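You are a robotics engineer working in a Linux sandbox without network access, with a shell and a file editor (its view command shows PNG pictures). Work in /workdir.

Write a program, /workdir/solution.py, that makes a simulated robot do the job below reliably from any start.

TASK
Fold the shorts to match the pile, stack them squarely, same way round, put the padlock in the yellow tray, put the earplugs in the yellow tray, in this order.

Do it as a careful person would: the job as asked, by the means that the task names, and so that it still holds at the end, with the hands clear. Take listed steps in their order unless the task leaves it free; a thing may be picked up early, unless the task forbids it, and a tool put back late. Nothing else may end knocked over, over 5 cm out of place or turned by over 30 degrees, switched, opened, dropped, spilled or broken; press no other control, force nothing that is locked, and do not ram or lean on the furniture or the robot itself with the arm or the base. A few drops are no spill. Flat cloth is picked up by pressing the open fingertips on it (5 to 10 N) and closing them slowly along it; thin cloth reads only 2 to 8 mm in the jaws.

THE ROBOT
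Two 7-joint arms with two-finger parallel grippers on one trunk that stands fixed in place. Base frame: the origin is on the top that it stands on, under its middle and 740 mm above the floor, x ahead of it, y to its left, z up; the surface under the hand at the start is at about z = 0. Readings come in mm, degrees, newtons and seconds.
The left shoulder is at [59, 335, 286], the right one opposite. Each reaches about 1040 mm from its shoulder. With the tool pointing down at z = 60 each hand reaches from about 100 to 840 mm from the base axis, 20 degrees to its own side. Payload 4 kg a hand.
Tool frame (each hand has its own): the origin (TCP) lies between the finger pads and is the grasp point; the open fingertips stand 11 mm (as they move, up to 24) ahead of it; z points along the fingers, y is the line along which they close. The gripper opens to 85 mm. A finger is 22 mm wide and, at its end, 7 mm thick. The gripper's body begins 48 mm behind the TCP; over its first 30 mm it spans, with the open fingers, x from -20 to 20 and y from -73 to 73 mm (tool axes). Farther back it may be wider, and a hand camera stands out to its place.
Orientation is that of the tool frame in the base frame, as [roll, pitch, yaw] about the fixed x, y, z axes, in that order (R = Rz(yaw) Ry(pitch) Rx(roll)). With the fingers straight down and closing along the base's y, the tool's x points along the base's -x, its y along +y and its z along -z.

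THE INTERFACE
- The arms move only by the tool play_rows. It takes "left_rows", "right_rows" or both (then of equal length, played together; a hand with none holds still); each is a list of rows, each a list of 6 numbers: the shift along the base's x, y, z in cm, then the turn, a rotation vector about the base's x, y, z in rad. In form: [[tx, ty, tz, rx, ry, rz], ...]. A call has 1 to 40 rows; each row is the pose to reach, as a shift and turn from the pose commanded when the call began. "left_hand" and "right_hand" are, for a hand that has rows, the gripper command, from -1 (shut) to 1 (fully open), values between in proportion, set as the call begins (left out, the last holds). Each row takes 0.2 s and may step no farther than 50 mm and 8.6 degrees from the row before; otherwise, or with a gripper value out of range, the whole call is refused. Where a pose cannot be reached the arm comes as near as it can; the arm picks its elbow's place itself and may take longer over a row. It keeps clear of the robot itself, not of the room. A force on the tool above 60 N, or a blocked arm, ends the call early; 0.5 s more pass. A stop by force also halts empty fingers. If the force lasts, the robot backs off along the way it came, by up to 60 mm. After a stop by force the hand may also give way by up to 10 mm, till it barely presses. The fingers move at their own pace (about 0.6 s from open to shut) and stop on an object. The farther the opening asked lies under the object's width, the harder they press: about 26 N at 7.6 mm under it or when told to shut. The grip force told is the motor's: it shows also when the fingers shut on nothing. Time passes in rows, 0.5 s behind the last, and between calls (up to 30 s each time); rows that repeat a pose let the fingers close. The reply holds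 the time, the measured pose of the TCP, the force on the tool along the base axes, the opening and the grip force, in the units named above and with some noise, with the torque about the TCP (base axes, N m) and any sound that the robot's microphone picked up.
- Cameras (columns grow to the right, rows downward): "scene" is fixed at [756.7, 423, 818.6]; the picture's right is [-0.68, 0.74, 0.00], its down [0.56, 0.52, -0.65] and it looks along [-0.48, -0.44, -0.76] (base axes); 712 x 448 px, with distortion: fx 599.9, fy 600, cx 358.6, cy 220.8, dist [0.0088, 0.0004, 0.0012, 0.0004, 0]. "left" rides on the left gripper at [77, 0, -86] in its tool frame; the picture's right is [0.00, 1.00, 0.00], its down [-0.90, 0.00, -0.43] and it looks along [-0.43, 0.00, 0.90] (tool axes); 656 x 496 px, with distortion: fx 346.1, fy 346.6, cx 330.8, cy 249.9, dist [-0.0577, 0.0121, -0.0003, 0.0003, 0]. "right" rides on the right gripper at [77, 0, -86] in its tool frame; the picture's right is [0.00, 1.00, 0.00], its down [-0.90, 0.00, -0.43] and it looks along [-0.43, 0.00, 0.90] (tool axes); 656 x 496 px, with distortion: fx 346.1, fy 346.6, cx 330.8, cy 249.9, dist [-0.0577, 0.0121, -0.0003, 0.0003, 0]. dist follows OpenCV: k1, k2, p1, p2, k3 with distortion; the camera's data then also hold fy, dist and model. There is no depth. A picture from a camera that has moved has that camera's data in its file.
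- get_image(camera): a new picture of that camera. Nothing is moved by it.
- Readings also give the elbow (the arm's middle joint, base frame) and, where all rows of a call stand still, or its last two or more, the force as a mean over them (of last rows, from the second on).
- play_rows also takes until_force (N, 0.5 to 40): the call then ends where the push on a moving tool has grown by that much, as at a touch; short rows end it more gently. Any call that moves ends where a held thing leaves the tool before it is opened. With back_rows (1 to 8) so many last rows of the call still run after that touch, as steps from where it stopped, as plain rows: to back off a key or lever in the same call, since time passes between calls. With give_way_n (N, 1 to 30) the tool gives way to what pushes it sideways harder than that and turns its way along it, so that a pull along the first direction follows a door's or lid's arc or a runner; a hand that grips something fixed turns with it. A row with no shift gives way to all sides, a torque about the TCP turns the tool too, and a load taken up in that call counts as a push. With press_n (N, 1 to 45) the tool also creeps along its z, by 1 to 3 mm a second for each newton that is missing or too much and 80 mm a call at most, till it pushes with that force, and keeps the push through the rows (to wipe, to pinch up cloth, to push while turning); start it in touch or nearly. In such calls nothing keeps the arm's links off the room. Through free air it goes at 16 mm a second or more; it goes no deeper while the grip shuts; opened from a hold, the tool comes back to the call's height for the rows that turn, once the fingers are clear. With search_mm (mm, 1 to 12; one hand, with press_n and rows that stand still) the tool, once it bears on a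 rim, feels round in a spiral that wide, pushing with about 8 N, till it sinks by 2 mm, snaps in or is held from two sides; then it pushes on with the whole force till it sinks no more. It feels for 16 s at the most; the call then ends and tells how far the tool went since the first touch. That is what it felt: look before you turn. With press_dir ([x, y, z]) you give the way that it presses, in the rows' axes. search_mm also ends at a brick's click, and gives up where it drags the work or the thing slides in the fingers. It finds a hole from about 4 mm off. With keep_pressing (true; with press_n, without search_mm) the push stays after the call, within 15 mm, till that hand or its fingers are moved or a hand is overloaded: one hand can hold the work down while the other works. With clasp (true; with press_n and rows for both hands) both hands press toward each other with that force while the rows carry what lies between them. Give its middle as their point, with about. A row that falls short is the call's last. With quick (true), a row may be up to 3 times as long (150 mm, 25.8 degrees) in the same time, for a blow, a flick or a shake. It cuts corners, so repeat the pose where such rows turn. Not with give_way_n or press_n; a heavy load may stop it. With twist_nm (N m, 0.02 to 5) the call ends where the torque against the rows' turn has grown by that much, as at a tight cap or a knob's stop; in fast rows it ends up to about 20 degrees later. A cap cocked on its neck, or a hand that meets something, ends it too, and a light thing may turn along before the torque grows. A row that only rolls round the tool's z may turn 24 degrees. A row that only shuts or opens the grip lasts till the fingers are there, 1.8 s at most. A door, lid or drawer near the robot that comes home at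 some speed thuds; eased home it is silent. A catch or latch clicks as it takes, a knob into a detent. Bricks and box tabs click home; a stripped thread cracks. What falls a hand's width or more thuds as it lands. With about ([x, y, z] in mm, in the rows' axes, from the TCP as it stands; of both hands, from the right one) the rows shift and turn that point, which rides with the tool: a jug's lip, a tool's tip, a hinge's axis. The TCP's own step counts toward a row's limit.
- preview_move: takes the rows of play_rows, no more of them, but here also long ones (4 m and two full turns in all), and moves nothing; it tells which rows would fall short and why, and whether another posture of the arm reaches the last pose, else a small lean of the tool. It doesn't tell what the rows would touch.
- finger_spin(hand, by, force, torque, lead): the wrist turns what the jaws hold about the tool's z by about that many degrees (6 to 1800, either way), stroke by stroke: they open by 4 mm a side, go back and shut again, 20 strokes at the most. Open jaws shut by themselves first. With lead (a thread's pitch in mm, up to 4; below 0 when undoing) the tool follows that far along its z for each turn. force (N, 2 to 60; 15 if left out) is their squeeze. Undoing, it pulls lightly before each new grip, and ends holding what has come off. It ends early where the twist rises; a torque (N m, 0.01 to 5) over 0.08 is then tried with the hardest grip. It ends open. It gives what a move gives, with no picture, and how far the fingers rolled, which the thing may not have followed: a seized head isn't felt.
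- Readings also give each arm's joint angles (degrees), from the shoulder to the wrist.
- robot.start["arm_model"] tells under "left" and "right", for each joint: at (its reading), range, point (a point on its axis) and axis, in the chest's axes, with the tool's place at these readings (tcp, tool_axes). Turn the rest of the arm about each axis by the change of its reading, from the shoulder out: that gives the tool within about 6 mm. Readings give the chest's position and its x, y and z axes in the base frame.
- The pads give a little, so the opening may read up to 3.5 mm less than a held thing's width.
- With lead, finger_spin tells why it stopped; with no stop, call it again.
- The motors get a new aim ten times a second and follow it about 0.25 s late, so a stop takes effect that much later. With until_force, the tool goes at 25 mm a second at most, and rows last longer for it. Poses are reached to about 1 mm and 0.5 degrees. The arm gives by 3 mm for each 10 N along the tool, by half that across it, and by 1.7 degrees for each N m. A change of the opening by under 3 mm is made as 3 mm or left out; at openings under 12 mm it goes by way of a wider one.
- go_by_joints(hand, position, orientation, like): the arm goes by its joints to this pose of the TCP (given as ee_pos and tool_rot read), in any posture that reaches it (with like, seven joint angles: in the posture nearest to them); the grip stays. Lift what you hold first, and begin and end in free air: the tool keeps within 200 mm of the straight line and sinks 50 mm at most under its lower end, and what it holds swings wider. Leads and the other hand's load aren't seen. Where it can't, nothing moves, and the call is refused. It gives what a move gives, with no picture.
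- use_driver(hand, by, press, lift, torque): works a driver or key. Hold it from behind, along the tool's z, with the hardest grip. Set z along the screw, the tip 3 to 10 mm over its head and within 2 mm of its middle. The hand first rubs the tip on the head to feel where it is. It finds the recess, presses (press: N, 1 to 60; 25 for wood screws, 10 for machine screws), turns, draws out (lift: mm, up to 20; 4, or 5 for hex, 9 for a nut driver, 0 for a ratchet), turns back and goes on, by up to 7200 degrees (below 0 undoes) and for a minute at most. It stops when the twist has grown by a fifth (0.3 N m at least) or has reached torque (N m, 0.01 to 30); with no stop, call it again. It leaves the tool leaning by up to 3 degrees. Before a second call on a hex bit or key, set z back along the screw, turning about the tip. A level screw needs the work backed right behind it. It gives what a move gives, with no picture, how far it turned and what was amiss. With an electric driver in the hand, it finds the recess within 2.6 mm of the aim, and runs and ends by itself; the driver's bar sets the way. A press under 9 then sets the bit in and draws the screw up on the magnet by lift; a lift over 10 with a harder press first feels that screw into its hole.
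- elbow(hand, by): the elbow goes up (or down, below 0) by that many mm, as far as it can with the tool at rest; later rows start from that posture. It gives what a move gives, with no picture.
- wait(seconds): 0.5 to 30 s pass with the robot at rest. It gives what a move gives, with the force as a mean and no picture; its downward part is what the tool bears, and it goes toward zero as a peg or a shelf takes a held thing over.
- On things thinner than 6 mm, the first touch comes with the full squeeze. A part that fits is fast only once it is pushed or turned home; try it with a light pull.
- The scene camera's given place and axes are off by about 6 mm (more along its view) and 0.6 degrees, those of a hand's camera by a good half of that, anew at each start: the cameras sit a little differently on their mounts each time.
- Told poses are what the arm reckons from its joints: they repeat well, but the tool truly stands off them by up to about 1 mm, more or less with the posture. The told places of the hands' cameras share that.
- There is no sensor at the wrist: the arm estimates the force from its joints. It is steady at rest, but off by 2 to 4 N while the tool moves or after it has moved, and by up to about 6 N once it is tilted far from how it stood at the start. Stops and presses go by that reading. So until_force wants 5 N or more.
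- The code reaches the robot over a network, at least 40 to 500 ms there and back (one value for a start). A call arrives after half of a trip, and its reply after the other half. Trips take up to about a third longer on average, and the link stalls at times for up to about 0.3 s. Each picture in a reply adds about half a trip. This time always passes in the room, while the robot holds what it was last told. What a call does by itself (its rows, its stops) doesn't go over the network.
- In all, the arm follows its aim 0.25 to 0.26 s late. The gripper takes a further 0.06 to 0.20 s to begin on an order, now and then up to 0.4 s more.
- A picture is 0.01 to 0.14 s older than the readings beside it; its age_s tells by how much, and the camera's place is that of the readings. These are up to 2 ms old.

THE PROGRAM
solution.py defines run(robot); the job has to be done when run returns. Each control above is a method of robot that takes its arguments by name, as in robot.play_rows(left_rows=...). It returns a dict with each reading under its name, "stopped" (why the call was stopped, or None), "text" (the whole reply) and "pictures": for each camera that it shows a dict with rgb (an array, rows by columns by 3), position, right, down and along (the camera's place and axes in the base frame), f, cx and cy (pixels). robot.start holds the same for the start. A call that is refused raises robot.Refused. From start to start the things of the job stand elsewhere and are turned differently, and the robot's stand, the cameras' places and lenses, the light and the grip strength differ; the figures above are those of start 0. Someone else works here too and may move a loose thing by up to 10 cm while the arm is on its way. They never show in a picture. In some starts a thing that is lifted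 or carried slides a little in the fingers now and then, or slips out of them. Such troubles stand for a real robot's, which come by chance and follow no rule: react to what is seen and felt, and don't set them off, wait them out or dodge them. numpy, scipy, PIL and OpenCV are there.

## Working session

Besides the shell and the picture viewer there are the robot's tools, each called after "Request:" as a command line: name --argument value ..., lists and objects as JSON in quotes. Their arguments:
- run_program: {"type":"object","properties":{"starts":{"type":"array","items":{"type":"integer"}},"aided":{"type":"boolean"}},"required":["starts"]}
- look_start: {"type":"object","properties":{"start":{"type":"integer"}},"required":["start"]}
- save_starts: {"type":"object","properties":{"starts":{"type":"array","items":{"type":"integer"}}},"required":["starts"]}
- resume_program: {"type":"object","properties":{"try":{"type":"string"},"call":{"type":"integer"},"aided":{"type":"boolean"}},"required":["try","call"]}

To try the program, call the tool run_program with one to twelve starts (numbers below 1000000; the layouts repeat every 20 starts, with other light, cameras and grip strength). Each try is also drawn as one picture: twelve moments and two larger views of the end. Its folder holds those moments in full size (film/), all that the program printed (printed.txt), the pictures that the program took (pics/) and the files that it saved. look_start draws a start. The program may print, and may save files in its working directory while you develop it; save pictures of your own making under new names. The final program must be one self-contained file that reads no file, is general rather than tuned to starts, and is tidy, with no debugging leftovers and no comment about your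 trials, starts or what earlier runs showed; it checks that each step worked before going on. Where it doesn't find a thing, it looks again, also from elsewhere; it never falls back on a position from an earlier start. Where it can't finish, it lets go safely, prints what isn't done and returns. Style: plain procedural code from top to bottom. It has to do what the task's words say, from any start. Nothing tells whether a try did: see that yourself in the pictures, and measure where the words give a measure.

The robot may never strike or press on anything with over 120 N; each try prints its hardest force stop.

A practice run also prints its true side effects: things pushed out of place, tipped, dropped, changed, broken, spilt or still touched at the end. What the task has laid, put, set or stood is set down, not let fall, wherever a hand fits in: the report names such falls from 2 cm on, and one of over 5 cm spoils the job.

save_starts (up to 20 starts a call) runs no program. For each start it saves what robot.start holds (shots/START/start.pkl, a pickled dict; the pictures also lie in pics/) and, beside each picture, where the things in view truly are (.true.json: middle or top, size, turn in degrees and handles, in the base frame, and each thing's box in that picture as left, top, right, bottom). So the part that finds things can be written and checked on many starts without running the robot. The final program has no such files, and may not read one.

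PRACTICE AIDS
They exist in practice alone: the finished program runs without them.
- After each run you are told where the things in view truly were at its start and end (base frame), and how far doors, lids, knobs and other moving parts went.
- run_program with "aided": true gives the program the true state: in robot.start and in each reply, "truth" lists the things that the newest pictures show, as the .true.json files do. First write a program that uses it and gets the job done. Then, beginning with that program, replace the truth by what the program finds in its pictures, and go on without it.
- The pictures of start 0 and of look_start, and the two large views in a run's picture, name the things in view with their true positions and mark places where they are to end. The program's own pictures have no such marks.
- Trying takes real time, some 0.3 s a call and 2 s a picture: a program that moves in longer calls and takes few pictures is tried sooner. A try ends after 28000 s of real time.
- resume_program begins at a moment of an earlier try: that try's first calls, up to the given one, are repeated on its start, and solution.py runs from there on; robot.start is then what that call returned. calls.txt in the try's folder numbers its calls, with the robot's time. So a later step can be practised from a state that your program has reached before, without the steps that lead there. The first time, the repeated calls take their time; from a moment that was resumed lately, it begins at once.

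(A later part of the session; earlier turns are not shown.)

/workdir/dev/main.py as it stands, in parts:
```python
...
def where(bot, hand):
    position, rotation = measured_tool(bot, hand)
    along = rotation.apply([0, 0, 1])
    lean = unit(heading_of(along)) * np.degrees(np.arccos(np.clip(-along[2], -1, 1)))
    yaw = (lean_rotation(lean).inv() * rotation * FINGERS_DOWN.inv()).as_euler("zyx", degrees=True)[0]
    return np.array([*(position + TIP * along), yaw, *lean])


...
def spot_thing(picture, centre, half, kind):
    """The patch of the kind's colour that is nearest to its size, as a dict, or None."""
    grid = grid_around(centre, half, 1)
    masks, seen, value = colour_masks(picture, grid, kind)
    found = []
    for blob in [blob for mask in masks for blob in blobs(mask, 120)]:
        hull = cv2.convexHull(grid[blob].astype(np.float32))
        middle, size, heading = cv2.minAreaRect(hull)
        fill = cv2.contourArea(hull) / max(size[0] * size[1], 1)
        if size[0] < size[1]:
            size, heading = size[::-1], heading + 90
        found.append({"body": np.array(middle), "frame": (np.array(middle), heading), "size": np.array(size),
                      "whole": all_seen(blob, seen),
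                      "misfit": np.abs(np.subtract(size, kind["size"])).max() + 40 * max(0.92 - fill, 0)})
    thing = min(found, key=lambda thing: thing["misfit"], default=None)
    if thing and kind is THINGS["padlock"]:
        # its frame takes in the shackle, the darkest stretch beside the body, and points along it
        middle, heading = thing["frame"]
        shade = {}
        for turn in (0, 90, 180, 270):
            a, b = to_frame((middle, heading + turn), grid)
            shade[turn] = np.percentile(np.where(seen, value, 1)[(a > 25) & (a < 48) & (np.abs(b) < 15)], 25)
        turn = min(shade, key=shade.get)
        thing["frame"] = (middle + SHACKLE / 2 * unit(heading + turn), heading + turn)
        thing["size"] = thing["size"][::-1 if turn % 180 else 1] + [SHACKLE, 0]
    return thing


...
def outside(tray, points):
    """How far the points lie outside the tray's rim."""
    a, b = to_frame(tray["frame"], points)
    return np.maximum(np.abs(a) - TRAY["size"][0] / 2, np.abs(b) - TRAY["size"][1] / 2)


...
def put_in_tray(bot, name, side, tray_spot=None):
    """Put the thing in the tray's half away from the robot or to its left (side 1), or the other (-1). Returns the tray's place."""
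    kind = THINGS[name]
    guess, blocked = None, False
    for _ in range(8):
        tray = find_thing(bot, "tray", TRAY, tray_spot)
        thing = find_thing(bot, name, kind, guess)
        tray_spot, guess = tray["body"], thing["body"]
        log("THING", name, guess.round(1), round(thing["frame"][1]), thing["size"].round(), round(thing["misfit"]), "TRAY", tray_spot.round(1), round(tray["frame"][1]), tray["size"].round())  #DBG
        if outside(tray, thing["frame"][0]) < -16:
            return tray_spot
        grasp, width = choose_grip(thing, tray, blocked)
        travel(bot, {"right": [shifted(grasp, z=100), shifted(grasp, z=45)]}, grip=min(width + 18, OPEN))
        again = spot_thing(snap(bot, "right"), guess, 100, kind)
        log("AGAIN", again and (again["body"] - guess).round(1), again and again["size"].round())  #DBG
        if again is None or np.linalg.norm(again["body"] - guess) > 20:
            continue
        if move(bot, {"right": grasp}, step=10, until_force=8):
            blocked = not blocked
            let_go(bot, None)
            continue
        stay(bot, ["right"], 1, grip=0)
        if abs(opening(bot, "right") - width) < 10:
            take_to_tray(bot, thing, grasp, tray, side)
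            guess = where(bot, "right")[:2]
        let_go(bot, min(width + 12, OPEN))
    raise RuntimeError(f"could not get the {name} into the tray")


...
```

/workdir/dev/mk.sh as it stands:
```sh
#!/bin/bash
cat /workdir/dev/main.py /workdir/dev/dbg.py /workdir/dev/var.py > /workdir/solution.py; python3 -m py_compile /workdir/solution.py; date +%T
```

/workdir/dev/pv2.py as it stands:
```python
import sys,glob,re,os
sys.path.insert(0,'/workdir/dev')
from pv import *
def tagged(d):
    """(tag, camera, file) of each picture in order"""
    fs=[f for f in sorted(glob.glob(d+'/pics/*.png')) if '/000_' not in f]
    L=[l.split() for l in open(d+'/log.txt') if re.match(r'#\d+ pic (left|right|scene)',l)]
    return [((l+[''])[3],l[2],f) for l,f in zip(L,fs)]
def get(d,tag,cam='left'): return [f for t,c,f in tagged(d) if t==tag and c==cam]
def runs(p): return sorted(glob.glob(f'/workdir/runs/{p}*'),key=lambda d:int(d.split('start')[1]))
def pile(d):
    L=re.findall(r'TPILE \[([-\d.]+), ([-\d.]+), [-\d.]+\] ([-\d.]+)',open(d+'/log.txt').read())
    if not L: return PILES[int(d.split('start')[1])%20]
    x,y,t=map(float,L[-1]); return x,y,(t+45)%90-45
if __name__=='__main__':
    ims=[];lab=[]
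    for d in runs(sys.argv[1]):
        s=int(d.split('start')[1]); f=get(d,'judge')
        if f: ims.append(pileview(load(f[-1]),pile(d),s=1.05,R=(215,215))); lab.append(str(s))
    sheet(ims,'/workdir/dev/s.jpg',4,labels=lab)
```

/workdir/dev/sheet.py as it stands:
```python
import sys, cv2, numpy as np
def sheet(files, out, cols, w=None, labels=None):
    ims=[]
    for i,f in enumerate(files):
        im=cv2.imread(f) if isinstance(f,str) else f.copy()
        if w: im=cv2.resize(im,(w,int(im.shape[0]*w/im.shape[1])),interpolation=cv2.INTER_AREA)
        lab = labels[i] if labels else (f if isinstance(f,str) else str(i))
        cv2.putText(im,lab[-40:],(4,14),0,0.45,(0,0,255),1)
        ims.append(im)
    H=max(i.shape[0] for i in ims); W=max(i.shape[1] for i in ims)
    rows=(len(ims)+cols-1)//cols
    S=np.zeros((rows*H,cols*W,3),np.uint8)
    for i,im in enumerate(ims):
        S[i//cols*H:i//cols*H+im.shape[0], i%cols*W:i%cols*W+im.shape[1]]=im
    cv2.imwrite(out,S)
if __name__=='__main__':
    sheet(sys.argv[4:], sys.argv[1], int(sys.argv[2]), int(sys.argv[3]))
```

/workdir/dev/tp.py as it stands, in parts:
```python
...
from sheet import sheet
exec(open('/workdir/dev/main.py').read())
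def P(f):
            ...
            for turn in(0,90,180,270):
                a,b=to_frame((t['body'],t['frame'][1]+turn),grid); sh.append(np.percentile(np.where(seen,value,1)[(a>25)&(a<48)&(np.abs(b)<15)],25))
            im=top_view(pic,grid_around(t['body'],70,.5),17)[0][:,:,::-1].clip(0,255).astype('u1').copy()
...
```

View /workdir/dev/s.jpg

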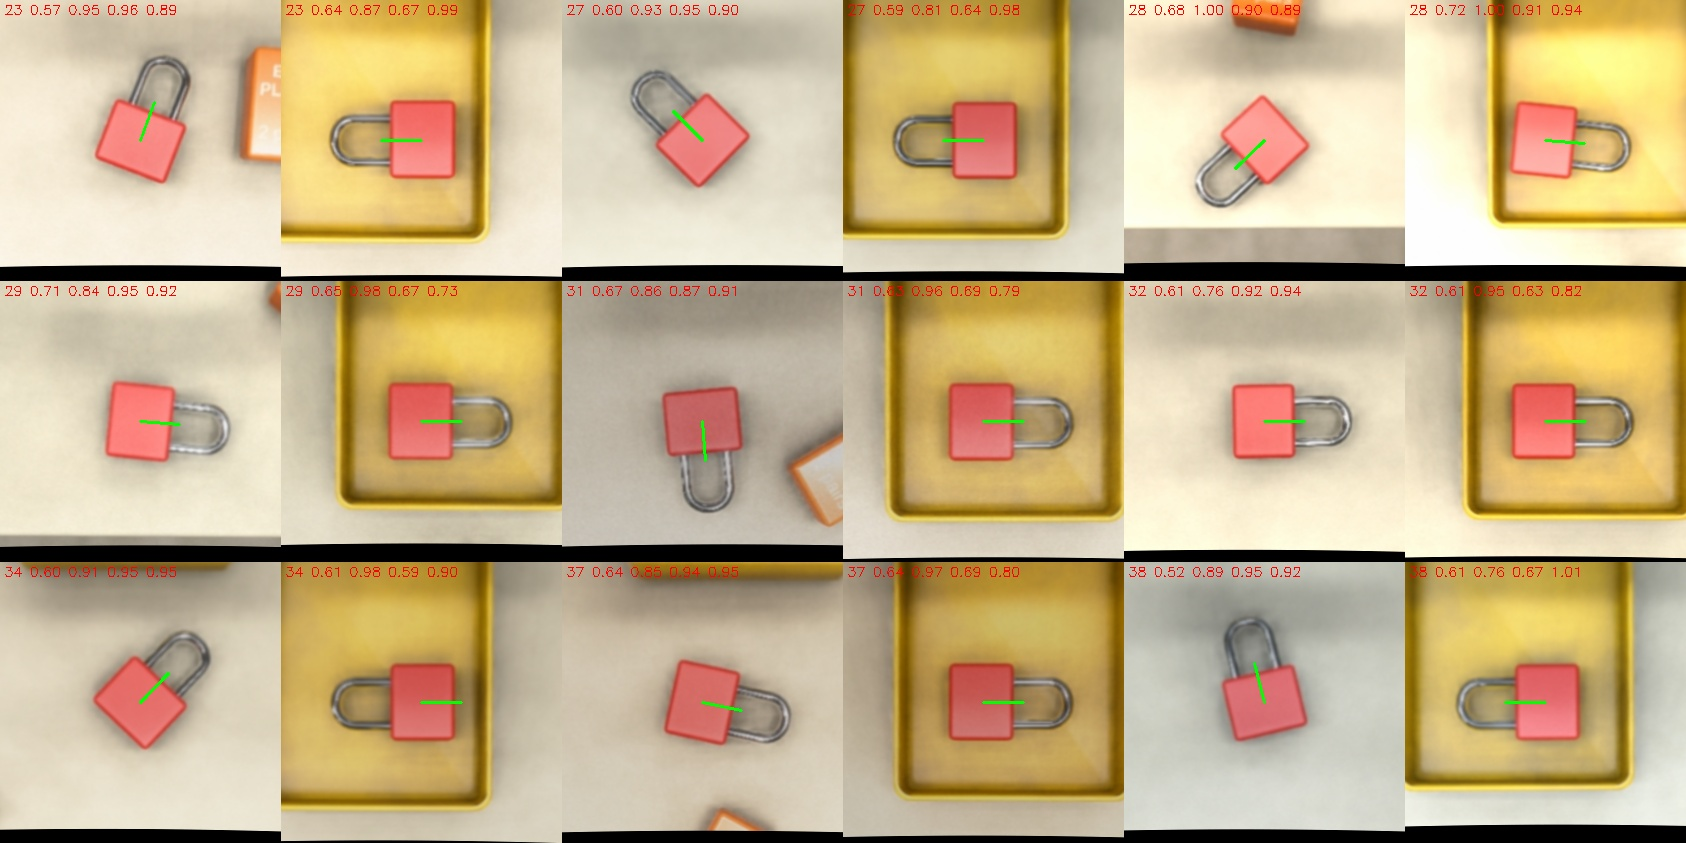

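```bash
cd /workdir; python3 - <<'EOF'
s=open('dev/main.py').read()
def rep(a,b):
    global s
    assert s.count(a)==1,(s.count(a),a)
    s=s.replace(a,b)
rep('''            shade[turn] = np.percentile(np.where(seen, value, 1)[(a > 25) & (a < 48) & (np.abs(b) < 15)], 25)
''','''            stretch, flanks = [np.where(seen, value, 1)[(a > 21) & (a < 46) & (np.abs(np.abs(b) - off) < 4)] for off in (10, 20)]
            shade[turn] = np.percentile(stretch, 40) / max(np.percentile(flanks, 40), 0.05)
''')
rep("the darkest stretch beside the body","a dark stretch between paler flanks")
rep('outside(tray, thing["frame"][0]) < -16','outside(tray, thing["body"]) < -14')
rep('''    middle, heading = thing["frame"]
    long_way''','''    heading = thing["frame"][1]
    long_way''')
open('dev/main.py','w').write(s)
t=open('dev/tp.py').read()
t=t.replace("sh.append(np.percentile(np.where(seen,value,1)[(a>25)&(a<48)&(np.abs(b)<15)],25))","x,y=[np.percentile(np.where(seen,value,1)[(a>21)&(a<46)&(abs(abs(b)-o)<4)],40) for o in(10,20)]; sh.append(x/y)")
t+="print(*lab,sep=' | ')\n"
open('dev/tp.py','w').write(t)
EOF
python3 dev/tp.py 013; bash dev/mk.sh
```

```text
23 0.70 1.00 0.99 0.98 | 23 0.67 1.01 0.92 1.02 | 27 0.79 0.99 1.00 1.05 | 27 0.62 0.98 0.93 1.01 | 28 0.71 1.00 1.14 1.14 | 28 0.75 1.00 0.99 1.17 | 29 0.80 0.99 1.02 0.96 | 29 0.79 1.03 0.97 0.99 | 31 0.76 0.98 0.99 0.97 | 31 0.76 1.02 0.97 0.99 | 32 0.77 0.99 1.00 0.97 | 32 0.72 1.03 0.95 1.02 | 34 0.73 1.01 1.00 0.99 | 34 0.60 1.00 0.94 1.02 | 37 0.71 0.98 1.00 0.99 | 37 0.74 1.01 0.96 1.01 | 38 0.76 0.99 0.98 1.02 | 38 0.66 1.00 0.92 1.01
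04:39:35
```

Request:
run_program --starts '[60,61,62,63,64,65,66,67,68,69,70,71]' --aided true

```text
start 60: the program ran to its end; ended at 166 s after 100 calls; force stops 0; side effects: none; picture: runs/020_start60/film.png
truly, at the start (base frame, mm): blue work shorts middle [372.0, 295.0, 3.0], its own corners (two of the hem, then the upper outer ends) [[610.0, -22.0, 7.0], [610.0, 612.0, 7.0], [130.0, 493.0, 7.0], [131.0, 100.0, 11.0]], the middle of its top edge [130.0, 295.0, 2.0], 100% lying open; padlock middle [598.0, -195.0, 9.0], turned -116.0 degrees; issue tray top [476.0, -206.0, 4.0], turned 4.0 degrees; earplugs middle [586.0, -81.0, 10.0], turned 82.0 degrees; yellow tray middle [476.0, -206.0, 13.0], turned 4.0 degrees
truly, at the end (base frame, mm): blue work shorts middle [461.0, 759.0, 41.0], its own corners (two of the hem, then the upper outer ends) [[414.0, 910.0, 33.0], [382.0, 933.0, 32.0], [305.0, 827.0, 38.0], [312.0, 802.0, 59.0]], the middle of its top edge [302.0, 630.0, 37.0], 32% lying open; padlock middle [475.0, -172.0, 13.0], turned -85.0 degrees; issue tray top [476.0, -206.0, 4.0], turned 4.0 degrees; earplugs middle [478.0, -229.0, 14.0], turned 95.0 degrees; yellow tray middle [476.0, -206.0, 13.0], turned 4.0 degrees; folded blue shorts middle [445.0, 778.0, 24.0], turned 89.0 degrees; folded blue shorts middle [450.0, 784.0, 8.0], turned 86.0 degrees
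Done.

start 61: the program ran to its end; ended at 168 s after 100 calls; force stops 0; side effects: none; picture: runs/020_start61/film.png
truly, at the start (base frame, mm): blue work shorts middle [372.0, 295.0, 3.0], its own corners (two of the hem, then the upper outer ends) [[610.0, -22.0, 7.0], [610.0, 612.0, 7.0], [130.0, 493.0, 7.0], [131.0, 100.0, 11.0]], the middle of its top edge [130.0, 295.0, 2.0], 100% lying open; padlock middle [513.0, -130.0, 9.0], turned -68.0 degrees; issue tray top [380.0, -95.0, 4.0], turned 90.0 degrees; earplugs middle [514.0, -240.0, 10.0], turned -52.0 degrees; yellow tray middle [380.0, -95.0, 13.0], turned 90.0 degrees
truly, at the end (base frame, mm): blue work shorts middle [450.0, 803.0, 42.0], its own corners (two of the hem, then the upper outer ends) [[340.0, 913.0, 33.0], [310.0, 933.0, 27.0], [290.0, 816.0, 37.0], [296.0, 798.0, 58.0]], the middle of its top edge [346.0, 630.0, 42.0], 31% lying open; padlock middle [403.0, -93.0, 13.0], turned 0.0 degrees; issue tray top [380.0, -95.0, 4.0], turned 90.0 degrees; earplugs middle [347.0, -91.0, 14.0], turned 0.0 degrees; yellow tray middle [380.0, -95.0, 13.0], turned 90.0 degrees; folded blue shorts middle [429.0, 824.0, 24.0], turned 108.0 degrees; folded blue shorts middle [432.0, 831.0, 8.0], turned 105.0 degrees
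Done.

start 62: the program ran to its end; ended at 181 s after 103 calls; force stops 0; side effects: none; picture: runs/020_start62/film.png
truly, at the start (base frame, mm): blue work shorts middle [372.0, 295.0, 3.0], its own corners (two of the hem, then the upper outer ends) [[610.0, -22.0, 7.0], [610.0, 612.0, 7.0], [130.0, 493.0, 7.0], [131.0, 100.0, 11.0]], the middle of its top edge [130.0, 295.0, 2.0], 100% lying open; padlock middle [536.0, -213.0, 9.0], turned -64.0 degrees; issue tray top [380.0, -95.0, 4.0], turned 90.0 degrees; earplugs middle [570.0, -129.0, 10.0], turned 12.0 degrees; yellow tray middle [380.0, -95.0, 13.0], turned 90.0 degrees
truly, at the end (base frame, mm): blue work shorts middle [431.0, 784.0, 42.0], its own corners (two of the hem, then the upper outer ends) [[359.0, 929.0, 33.0], [336.0, 944.0, 34.0], [282.0, 851.0, 36.0], [285.0, 831.0, 47.0]], the middle of its top edge [281.0, 653.0, 39.0], 31% lying open; padlock middle [407.0, -98.0, 13.0], turned 0.0 degrees; issue tray top [380.0, -95.0, 4.0], turned 90.0 degrees; earplugs middle [350.0, -107.0, 14.0], turned 179.0 degrees; yellow tray middle [380.0, -95.0, 13.0], turned 90.0 degrees; folded blue shorts middle [422.0, 807.0, 24.0], turned 92.0 degrees; folded blue shorts middle [427.0, 813.0, 8.0], turned 89.0 degrees
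Done.

start 63: the program ran to its end; ended at 99 s after 37 calls; force stops 0; side effects: none; picture: runs/020_start63/film.png
truly, at the start (base frame, mm): blue work shorts middle [372.0, 195.0, 3.0], its own corners (two of the hem, then the upper outer ends) [[610.0, -122.0, 7.0], [610.0, 512.0, 7.0], [130.0, 393.0, 7.0], [131.0, 0.0, 11.0]], the middle of its top edge [130.0, 195.0, 2.0], 100% lying open; padlock middle [544.0, -240.0, 9.0], turned 69.0 degrees; issue tray top [380.0, -195.0, 4.0], turned 90.0 degrees; earplugs middle [541.0, -174.0, 10.0], turned 86.0 degrees; yellow tray middle [380.0, -195.0, 13.0], turned 90.0 degrees
truly, at the end (base frame, mm): blue work shorts middle [262.0, 772.0, 38.0], its own corners (two of the hem, then the upper outer ends) [[396.0, 889.0, 33.0], [332.0, 923.0, 1.0], [209.0, 832.0, 1.0], [206.0, 817.0, 12.0]], the middle of its top edge [180.0, 642.0, 3.0], 20% lying open; padlock middle [544.0, -240.0, 9.0], turned 69.0 degrees; issue tray top [380.0, -195.0, 4.0], turned 90.0 degrees; earplugs middle [541.0, -174.0, 10.0], turned 86.0 degrees; folded blue shorts middle [393.0, 731.0, 24.0], turned 69.0 degrees
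Stopped: a move was stopped: stopped in row 8 (right hand): the arm was blocked; the commanded pose is now the measured one. Not done: fold the shorts and stack them; put the padlock in the tray; put the earplugs in the tray.

start 64: the program ran to its end; ended at 21 s after 12 calls; force stops 0; side effects: none; picture: runs/020_start64/film.png
truly, at the start (base frame, mm): blue work shorts middle [372.0, 145.0, 3.0], its own corners (two of the hem, then the upper outer ends) [[610.0, -172.0, 7.0], [610.0, 462.0, 7.0], [130.0, 343.0, 7.0], [131.0, -50.0, 11.0]], the middle of its top edge [130.0, 145.0, 2.0], 100% lying open; padlock middle [522.0, -288.0, 9.0], turned -1.0 degrees; issue tray top [380.0, -245.0, 4.0], turned 90.0 degrees; earplugs middle [591.0, -358.0, 10.0], turned 145.0 degrees; yellow tray middle [380.0, -245.0, 13.0], turned 90.0 degrees
truly, at the end (base frame, mm): blue work shorts middle [372.0, 145.0, 3.0], its own corners (two of the hem, then the upper outer ends) [[610.0, -172.0, 7.0], [610.0, 462.0, 7.0], [130.0, 343.0, 7.0], [131.0, -50.0, 11.0]], the middle of its top edge [130.0, 145.0, 2.0], 100% lying open; padlock middle [522.0, -288.0, 9.0], turned -1.0 degrees; issue tray top [380.0, -245.0, 4.0], turned 90.0 degrees; earplugs middle [591.0, -358.0, 10.0], turned 145.0 degrees; yellow tray middle [380.0, -245.0, 13.0], turned 90.0 degrees
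Stopped: a move was stopped: stopped in row 14 (right hand): the arm was blocked (forearm on something outside); the commanded pose is now the measured one. Not done: fold the shorts and stack them; put the padlock in the tray; put the earplugs in the tray.

start 65: the program ran to its end; ended at 197 s after 104 calls; force stops 0; side effects: none; picture: runs/020_start65/film.png
truly, at the start (base frame, mm): blue work shorts middle [372.0, 245.0, 3.0], its own corners (two of the hem, then the upper outer ends) [[610.0, -72.0, 7.0], [610.0, 562.0, 7.0], [130.0, 443.0, 7.0], [131.0, 50.0, 11.0]], the middle of its top edge [130.0, 245.0, 2.0], 100% lying open; padlock middle [594.0, -205.0, 9.0], turned 94.0 degrees; issue tray top [380.0, -145.0, 4.0], turned 90.0 degrees; earplugs middle [500.0, -172.0, 10.0], turned 18.0 degrees; yellow tray middle [380.0, -145.0, 13.0], turned 90.0 degrees
truly, at the end (base frame, mm): blue work shorts middle [476.0, 731.0, 41.0], its own corners (two of the hem, then the upper outer ends) [[444.0, 871.0, 34.0], [394.0, 892.0, 22.0], [317.0, 794.0, 32.0], [329.0, 768.0, 56.0]], the middle of its top edge [323.0, 599.0, 43.0], 32% lying open; padlock middle [409.0, -143.0, 13.0], turned -180.0 degrees; issue tray top [380.0, -145.0, 4.0], turned 90.0 degrees; earplugs middle [352.0, -137.0, 14.0], turned -180.0 degrees; yellow tray middle [380.0, -145.0, 13.0], turned 90.0 degrees; folded blue shorts middle [472.0, 753.0, 24.0], turned 92.0 degrees; folded blue shorts middle [476.0, 759.0, 8.0], turned 90.0 degrees
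Done.

start 66: the program ran to its end; ended at 170 s after 103 calls; force stops 0; side effects: none; picture: runs/020_start66/film.png
truly, at the start (base frame, mm): blue work shorts middle [372.0, 195.0, 3.0], its own corners (two of the hem, then the upper outer ends) [[610.0, -122.0, 7.0], [610.0, 512.0, 7.0], [130.0, 393.0, 7.0], [131.0, 0.0, 11.0]], the middle of its top edge [130.0, 195.0, 2.0], 100% lying open; padlock middle [532.0, -194.0, 9.0], turned 55.0 degrees; issue tray top [380.0, -195.0, 4.0], turned 90.0 degrees; earplugs middle [611.0, -229.0, 10.0], turned 0.0 degrees; yellow tray middle [380.0, -195.0, 13.0], turned 90.0 degrees
truly, at the end (base frame, mm): blue work shorts middle [360.0, 710.0, 41.0], its own corners (two of the hem, then the upper outer ends) [[341.0, 882.0, 34.0], [302.0, 891.0, 28.0], [230.0, 803.0, 33.0], [224.0, 781.0, 50.0]], the middle of its top edge [185.0, 611.0, 36.0], 31% lying open; padlock middle [405.0, -199.0, 13.0], turned -180.0 degrees; issue tray top [380.0, -195.0, 4.0], turned 90.0 degrees; earplugs middle [349.0, -194.0, 14.0], turned 0.0 degrees; yellow tray middle [380.0, -195.0, 13.0], turned 90.0 degrees; folded blue shorts middle [351.0, 728.0, 24.0], turned 78.0 degrees; folded blue shorts middle [358.0, 733.0, 8.0], turned 76.0 degrees
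Done.

start 67: the program ran to its end; ended at 163 s after 100 calls; force stops 0; side effects: none; picture: runs/020_start67/film.png
truly, at the start (base frame, mm): blue work shorts middle [372.0, 295.0, 3.0], its own corners (two of the hem, then the upper outer ends) [[610.0, -22.0, 7.0], [610.0, 612.0, 7.0], [130.0, 493.0, 7.0], [131.0, 100.0, 11.0]], the middle of its top edge [130.0, 295.0, 2.0], 100% lying open; padlock middle [563.0, -235.0, 9.0], turned 135.0 degrees; issue tray top [380.0, -95.0, 4.0], turned 90.0 degrees; earplugs middle [583.0, -116.0, 10.0], turned 100.0 degrees; yellow tray middle [380.0, -95.0, 13.0], turned 90.0 degrees
truly, at the end (base frame, mm): blue work shorts middle [358.0, 807.0, 43.0], its own corners (two of the hem, then the upper outer ends) [[260.0, 931.0, 33.0], [226.0, 937.0, 23.0], [194.0, 803.0, 36.0], [205.0, 801.0, 57.0]], the middle of its top edge [265.0, 630.0, 49.0], 31% lying open; padlock middle [407.0, -92.0, 13.0], turned 180.0 degrees; issue tray top [380.0, -95.0, 4.0], turned 90.0 degrees; earplugs middle [351.0, -92.0, 14.0], turned -180.0 degrees; yellow tray middle [380.0, -95.0, 13.0], turned 90.0 degrees; folded blue shorts middle [339.0, 824.0, 24.0], turned 107.0 degrees; folded blue shorts middle [342.0, 831.0, 8.0], turned 105.0 degrees
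Done.

start 68: the program ran to its end; ended at 174 s after 104 calls; force stops 0; side effects: none; picture: runs/020_start68/film.png
truly, at the start (base frame, mm): blue work shorts middle [372.0, 95.0, 3.0], its own corners (two of the hem, then the upper outer ends) [[610.0, -222.0, 7.0], [610.0, 412.0, 7.0], [130.0, 293.0, 7.0], [131.0, -100.0, 11.0]], the middle of its top edge [130.0, 95.0, 2.0], 100% lying open; padlock middle [612.0, -283.0, 9.0], turned -137.0 degrees; issue tray top [380.0, -295.0, 4.0], turned 90.0 degrees; earplugs middle [512.0, -266.0, 10.0], turned 79.0 degrees; yellow tray middle [380.0, -295.0, 13.0], turned 90.0 degrees
truly, at the end (base frame, mm): blue work shorts middle [400.0, 631.0, 42.0], its own corners (two of the hem, then the upper outer ends) [[343.0, 791.0, 33.0], [323.0, 794.0, 19.0], [253.0, 699.0, 39.0], [256.0, 684.0, 51.0]], the middle of its top edge [244.0, 504.0, 40.0], 30% lying open; padlock middle [410.0, -302.0, 13.0], turned -1.0 degrees; issue tray top [380.0, -295.0, 4.0], turned 90.0 degrees; earplugs middle [352.0, -300.0, 14.0], turned -180.0 degrees; yellow tray middle [380.0, -295.0, 13.0], turned 90.0 degrees; folded blue shorts middle [387.0, 636.0, 24.0], turned 88.0 degrees; folded blue shorts middle [393.0, 642.0, 8.0], turned 86.0 degrees
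Done.

start 69: the program ran to its end; ended at 201 s after 101 calls; force stops 1, the hardest at 60 N; side effects: none; picture: runs/020_start69/film.png
truly, at the start (base frame, mm): blue work shorts middle [372.0, 195.0, 3.0], its own corners (two of the hem, then the upper outer ends) [[610.0, -122.0, 7.0], [610.0, 512.0, 7.0], [130.0, 393.0, 7.0], [131.0, 0.0, 11.0]], the middle of its top edge [130.0, 195.0, 2.0], 100% lying open; padlock middle [591.0, -268.0, 9.0], turned -6.0 degrees; issue tray top [380.0, -195.0, 4.0], turned 90.0 degrees; earplugs middle [514.0, -188.0, 10.0], turned -129.0 degrees; yellow tray middle [380.0, -195.0, 13.0], turned 90.0 degrees
truly, at the end (base frame, mm): blue work shorts middle [383.0, 711.0, 42.0], its own corners (two of the hem, then the upper outer ends) [[379.0, 875.0, 33.0], [357.0, 901.0, 28.0], [246.0, 810.0, 37.0], [252.0, 797.0, 52.0]], the middle of its top edge [198.0, 620.0, 39.0], 32% lying open; padlock middle [405.0, -196.0, 13.0], turned 0.0 degrees; issue tray top [380.0, -195.0, 4.0], turned 90.0 degrees; earplugs middle [348.0, -189.0, 14.0], turned 0.0 degrees; yellow tray middle [380.0, -195.0, 13.0], turned 90.0 degrees; folded blue shorts middle [377.0, 732.0, 24.0], turned 74.0 degrees; folded blue shorts middle [383.0, 737.0, 8.0], turned 71.0 degrees
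Done.

start 70: the program ran to its end; ended at 210 s after 108 calls; force stops 0; side effects: none; picture: runs/020_start70/film.png
truly, at the start (base frame, mm): blue work shorts middle [372.0, 195.0, 3.0], its own corners (two of the hem, then the upper outer ends) [[610.0, -122.0, 7.0], [610.0, 512.0, 7.0], [130.0, 393.0, 7.0], [131.0, 0.0, 11.0]], the middle of its top edge [130.0, 195.0, 2.0], 100% lying open; padlock middle [580.0, -224.0, 9.0], turned 19.0 degrees; issue tray top [380.0, -195.0, 4.0], turned 90.0 degrees; earplugs middle [495.0, -201.0, 10.0], turned -168.0 degrees; yellow tray middle [380.0, -195.0, 13.0], turned 90.0 degrees
truly, at the end (base frame, mm): blue work shorts middle [469.0, 677.0, 42.0], its own corners (two of the hem, then the upper outer ends) [[406.0, 824.0, 34.0], [379.0, 833.0, 30.0], [320.0, 740.0, 37.0], [322.0, 733.0, 55.0]], the middle of its top edge [313.0, 548.0, 45.0], 30% lying open; padlock middle [410.0, -188.0, 13.0], turned -179.0 degrees; issue tray top [380.0, -195.0, 4.0], turned 90.0 degrees; earplugs middle [353.0, -187.0, 14.0], turned 0.0 degrees; yellow tray middle [380.0, -195.0, 13.0], turned 90.0 degrees; folded blue shorts middle [453.0, 696.0, 24.0], turned 90.0 degrees; folded blue shorts middle [458.0, 701.0, 8.0], turned 87.0 degrees
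Done.

start 71: the program ran to its end; ended at 186 s after 100 calls; force stops 0; side effects: none; picture: runs/020_start71/film.png
truly, at the start (base frame, mm): blue work shorts middle [372.0, 195.0, 3.0], its own corners (two of the hem, then the upper outer ends) [[610.0, -122.0, 7.0], [610.0, 512.0, 7.0], [130.0, 393.0, 7.0], [131.0, 0.0, 11.0]], the middle of its top edge [130.0, 195.0, 2.0], 100% lying open; padlock middle [554.0, -269.0, 9.0], turned -85.0 degrees; issue tray top [380.0, -195.0, 4.0], turned 90.0 degrees; earplugs middle [562.0, -195.0, 10.0], turned 31.0 degrees; yellow tray middle [380.0, -195.0, 13.0], turned 90.0 degrees
truly, at the end (base frame, mm): blue work shorts middle [457.0, 702.0, 41.0], its own corners (two of the hem, then the upper outer ends) [[346.0, 832.0, 34.0], [331.0, 832.0, 38.0], [295.0, 715.0, 36.0], [306.0, 716.0, 50.0]], the middle of its top edge [347.0, 537.0, 50.0], 30% lying open; padlock middle [405.0, -192.0, 13.0], turned 0.0 degrees; issue tray top [380.0, -195.0, 4.0], turned 90.0 degrees; earplugs middle [347.0, -194.0, 14.0], turned -179.0 degrees; yellow tray middle [380.0, -195.0, 13.0], turned 90.0 degrees; folded blue shorts middle [440.0, 718.0, 24.0], turned 108.0 degrees; folded blue shorts middle [443.0, 724.0, 8.0], turned 106.0 degrees
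Done.
```

```bash
cd /workdir; grep -vE "TOBJ|TPILE" runs/020_start64/log.txt | cut -c1-330; echo; grep -vE "TOBJ|TPILE" runs/020_start63/log.txt | tail -12 | cut -c1-330; python3 dev/pv2.py 020; grep -h "JUDGE\|STACK" runs/020_*/log.txt | cut -c1-120
```

```text
VAR 4 {'peek': 'lay drag'}
#1 pic start 
   TRUTH [372,145,3] [[610,-172,7],[610,462,7],[130,343,7],[131,-50,11]] 19 [130,145,2]
#1 t6.3 fold_lengthwise l [445.6,-40.9,324.5] [-180,16,0] F[0.8,0.0,-1.7] o85.1 g0.0 j[54,22,4,73,11,75,-53] e[159,202,673] | r [402.7,-561.3,290.7] [180,0,0] F[0.7,-1.1,0.9] o85.1 g0.0 j[104,-21,126,89,16,79,20] e[109,-465,682]
#2 t7.2 survey l [446.7,-41.1,323.6] [180,16,0] F[0.0,-0.2,-1.0] o85.1 g0.1 j[53,22,4,73,11,74,-52] e[160,204,675]
#3 pic left 
#4 t9.0 survey l [395.1,-40.6,356.2] [180,-10,0] F[0.7,-0.6,0.9] o85.1 g0.1 j[43,32,0,50,-7,105,-44] e[228,178,641]
#5 pic left 
#6 t11.8 survey l [406.1,120.5,323.8] [-180,15,0] F[-0.2,-0.7,-0.3] o85.1 g0.1 j[42,3,3,98,10,67,-42] e[81,317,706]
#7 pic left 
#8 t13.8 survey l [355.2,121.0,356.1] [-180,-9,0] F[0.4,0.0,-0.6] o85.1 g0.0 j[35,13,5,79,-6,96,-30] e[140,280,695]
#9 pic left 
FLAT [121.  143.1] 0.0 480 {'waist': 194, 'hem': 312} 246732
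#10 t17.8 pinch_right_edge l [559.4,-117.9,124.5] [-180,6,6] F[0.1,-1.2,-2.0] o66.3 g0.1 j[48,58,8,41,2,80,-45] e[304,65,505] | r [171.0,-78.3,119.1] [178,0,5] F[-1.2,-2.1,1.8] o65.9 g0.1 j[128,44,103,137,-54,66,5] e[-110,-89,586] the right forearm leant on something, up to 65 N hardest press of base, trunk or arm so far: 61 N s
#11 t19.1 stand_down l [559.6,-116.6,179.0] [-180,6,6] F[-1.2,-0.6,-1.3] o66.3 g0.1 j[48,57,8,34,2,89,-44] e[301,71,513] the right forearm leant on something, up to 13 N hardest press of base, trunk or arm so far: 61 N stops so far: 1
#12 t20.4 stand_down r [170.8,-78.5,179.5] [178,0,5] F[-0.1,0.0,-1.2] o65.9 g0.0 j[136,41,115,130,-44,74,-2] e[-129,-124,599] the right forearm leant on something, up to 16 N hardest press of base, trunk or arm so far: 61 N stops so far: 1

#27 t63.9 pinch l [411.9,431.9,-7.9] [-91,0,0] F[1.5,0.3,7.0] o85.6 g1.0 j[-11,38,7,122,-12,21,-60] e[311,384,619] | r [407.2,227.1,-8.4] [-91,0,0] F[0.0,-1.5,9.2] o85.6 g1.0 j[44,70,-40,53,40,69,12] e[348,-61,434]
#28 t70.0 pinch l [412.8,430.5,6.0] [-91,0,0] F[2.6,-1.5,10.3] o7.2 g21.3 j[-10,35,8,122,-12,23,-61] e[300,379,628] | r [411.0,229.4,5.5] [-91,1,1] F[2.0,3.3,9.9] o6.4 g27.3 j[44,69,-40,53,40,69,12] e[346,-64,441]
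#29 t73.5 carry l [330.1,429.5,266.8] [-91,-1,0] F[2.7,-1.2,0.0] o6.8 g18.9 j[-4,-1,16,111,0,71,-69] e[54,335,707] | r [323.0,225.4,261.9] [-91,-1,-1] F[1.3,3.2,-2.4] o6.4 g26.2 j[52,52,-44,39,33,98,11] e[265,-76,551]
DRAG 0 260
#30 t78.6 carry l [273.9,866.1,270.7] [-112,0,0] F[0.6,-6.2,0.0] o6.8 g18.5 j[-56,40,28,54,-18,90,11] e[206,560,606] | r [207.4,690.8,252.8] [-112,0,68] F[2.8,8.4,-3.0] o6.4 g25.8 j[76,81,-50,9,32,26,-4] e[171,70,353]
#31 t80.1 lay_on_pile l [274.0,866.5,271.0] [-112,0,0] F[1.4,-5.7,-0.1] o6.8 g19.1 j[-56,40,28,54,-18,90,11] e[206,559,607] | r [208.2,691.3,253.2] [-112,0,69] F[2.9,7.3,-4.5] o6.4 g25.4 j[75,81,-50,9,32,25,-4] e[172,70,354]
#32 t82.9 carry l [340.1,868.0,193.4] [-112,0,-1] F[-1.2,-5.3,0.9] o6.8 g18.5 j[-52,47,27,55,-19,83,5] e[247,576,570] | r [262.7,690.6,193.0] [-112,3,69] F[2.7,6.6,-0.6] o6.4 g25.3 j[75,88,-55,1,29,24,9] e[174,73,302] right hand out of reach, approached as far as the arm can: row 7 (row 7: joint 4 at its end (1 is at the shoulde
#33 t87.8 stand_down l [339.4,866.2,94.4] [-112,-1,-1] F[-1.0,-8.1,2.3] o6.8 g18.5 j[-51,52,25,64,-21,69,7] e[263,591,545] | r [262.4,688.6,103.9] [-112,3,69] F[1.2,7.9,-1.3] o6.4 g25.7 j[75,96,-58,2,24,18,18] e[175,73,250] right hand out of reach, approached as far as the arm can: row 7 (row 7: joint 4 at its end (1 is at the s
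#34 t90.0 stand_down l [336.1,865.7,94.2] [-112,-1,-1] F[2.9,0.8,0.2] o26.8 g0.0 j[-51,52,25,64,-20,70,7] e[263,591,545] stops so far: 1
#35 t92.3 stand_down r [260.5,688.9,102.9] [-112,3,69] F[-2.0,-1.7,-0.9] o26.4 g0.1 j[75,96,-58,2,24,17,18] e[177,73,251] stops so far: 1
#36 t94.2 stand_down l [342.7,869.2,181.4] [-112,0,0] F[1.9,1.4,0.3] o26.8 g0.1 j[-52,47,26,56,-19,80,5] e[247,577,569] stops so far: 1
#37 t98.5 stand_down r [260.2,689.1,132.6] [-112,9,96] F[1.4,-0.3,-1.6] o26.4 g0.0 j[76,105,-65,3,82,-23,-33] e[170,61,181] right hand out of reach, approached as far as the arm can: row 5 (row 5: joint 4 at its end (1 is at the shoulder); short by 4.0 mm and 5.0 degrees) stops so far: 1
STACK -6.0 10.0 -7.0 -3.0
JUDGE [-33,131,33] [-66,154,32] [-141,47,38] [-133,22,59] [-140,-150,37] [16,-19,41] top 63.0 corners [-140,-153] [135,-
STACK -6.0 8.0 -7.0 -2.0
JUDGE [-57,112,33] [-79,140,27] [-135,35,37] [-135,16,58] [-139,-159,42] [13,-26,42] top 69.0 corners [-79,140] [-139,-1
STACK -13.0 3.0 -5.0 -2.0
JUDGE [-59,124,33] [-81,140,34] [-138,49,36] [-136,29,47] [-146,-149,39] [8,-23,42] top 62.0 corners [-81,140] [-146,-14
STACK -21.0 7.0 -14.0 -1.0
JUDGE [-24,119,34] [-73,142,22] [-153,46,32] [-142,20,56] [-154,-149,43] [3,-22,41] top 66.0 corners [-79,142] [-154,-14
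STACK -9.0 5.0 -2.0 -1.0
JUDGE [-42,149,34] [-82,149,28] [-134,48,33] [-135,25,50] [-138,-149,36] [13,-16,41] top 67.0 corners [-138,-154] [117,-
STACK -7.0 6.0 -13.0 -2.0
JUDGE [-44,125,33] [-75,141,23] [-145,22,36] [-135,17,57] [-127,-164,49] [13,-22,43] top 65.0 corners [-79,140] [-127,-1
STACK -9.0 6.0 6.0 8.0
JUDGE [-49,153,33] [-69,156,19] [-136,58,39] [-133,43,51] [-138,-137,40] [13,-5,42] top 64.0 corners [-138,-137] [121,-1
STACK -10.0 8.0 -7.0 -0.0
JUDGE [-37,138,33] [-66,157,28] [-147,39,37] [-138,28,52] [-141,-157,39] [12,-19,42] top 68.0 corners [-141,-157] [116,-
STACK -9.0 11.0 -2.0 -2.0
JUDGE [-47,128,34] [-74,137,30] [-133,44,37] [-131,37,55] [-140,-148,45] [16,-19,42] top 63.0 corners [-140,-148] [123,-
STACK -14.0 4.0 -7.0 -2.0
JUDGE [-54,137,34] [-68,142,38] [-139,42,36] [-128,40,50] [-144,-143,50] [11,-20,41] top 63.0 corners [-68,142] [-145,-1
```

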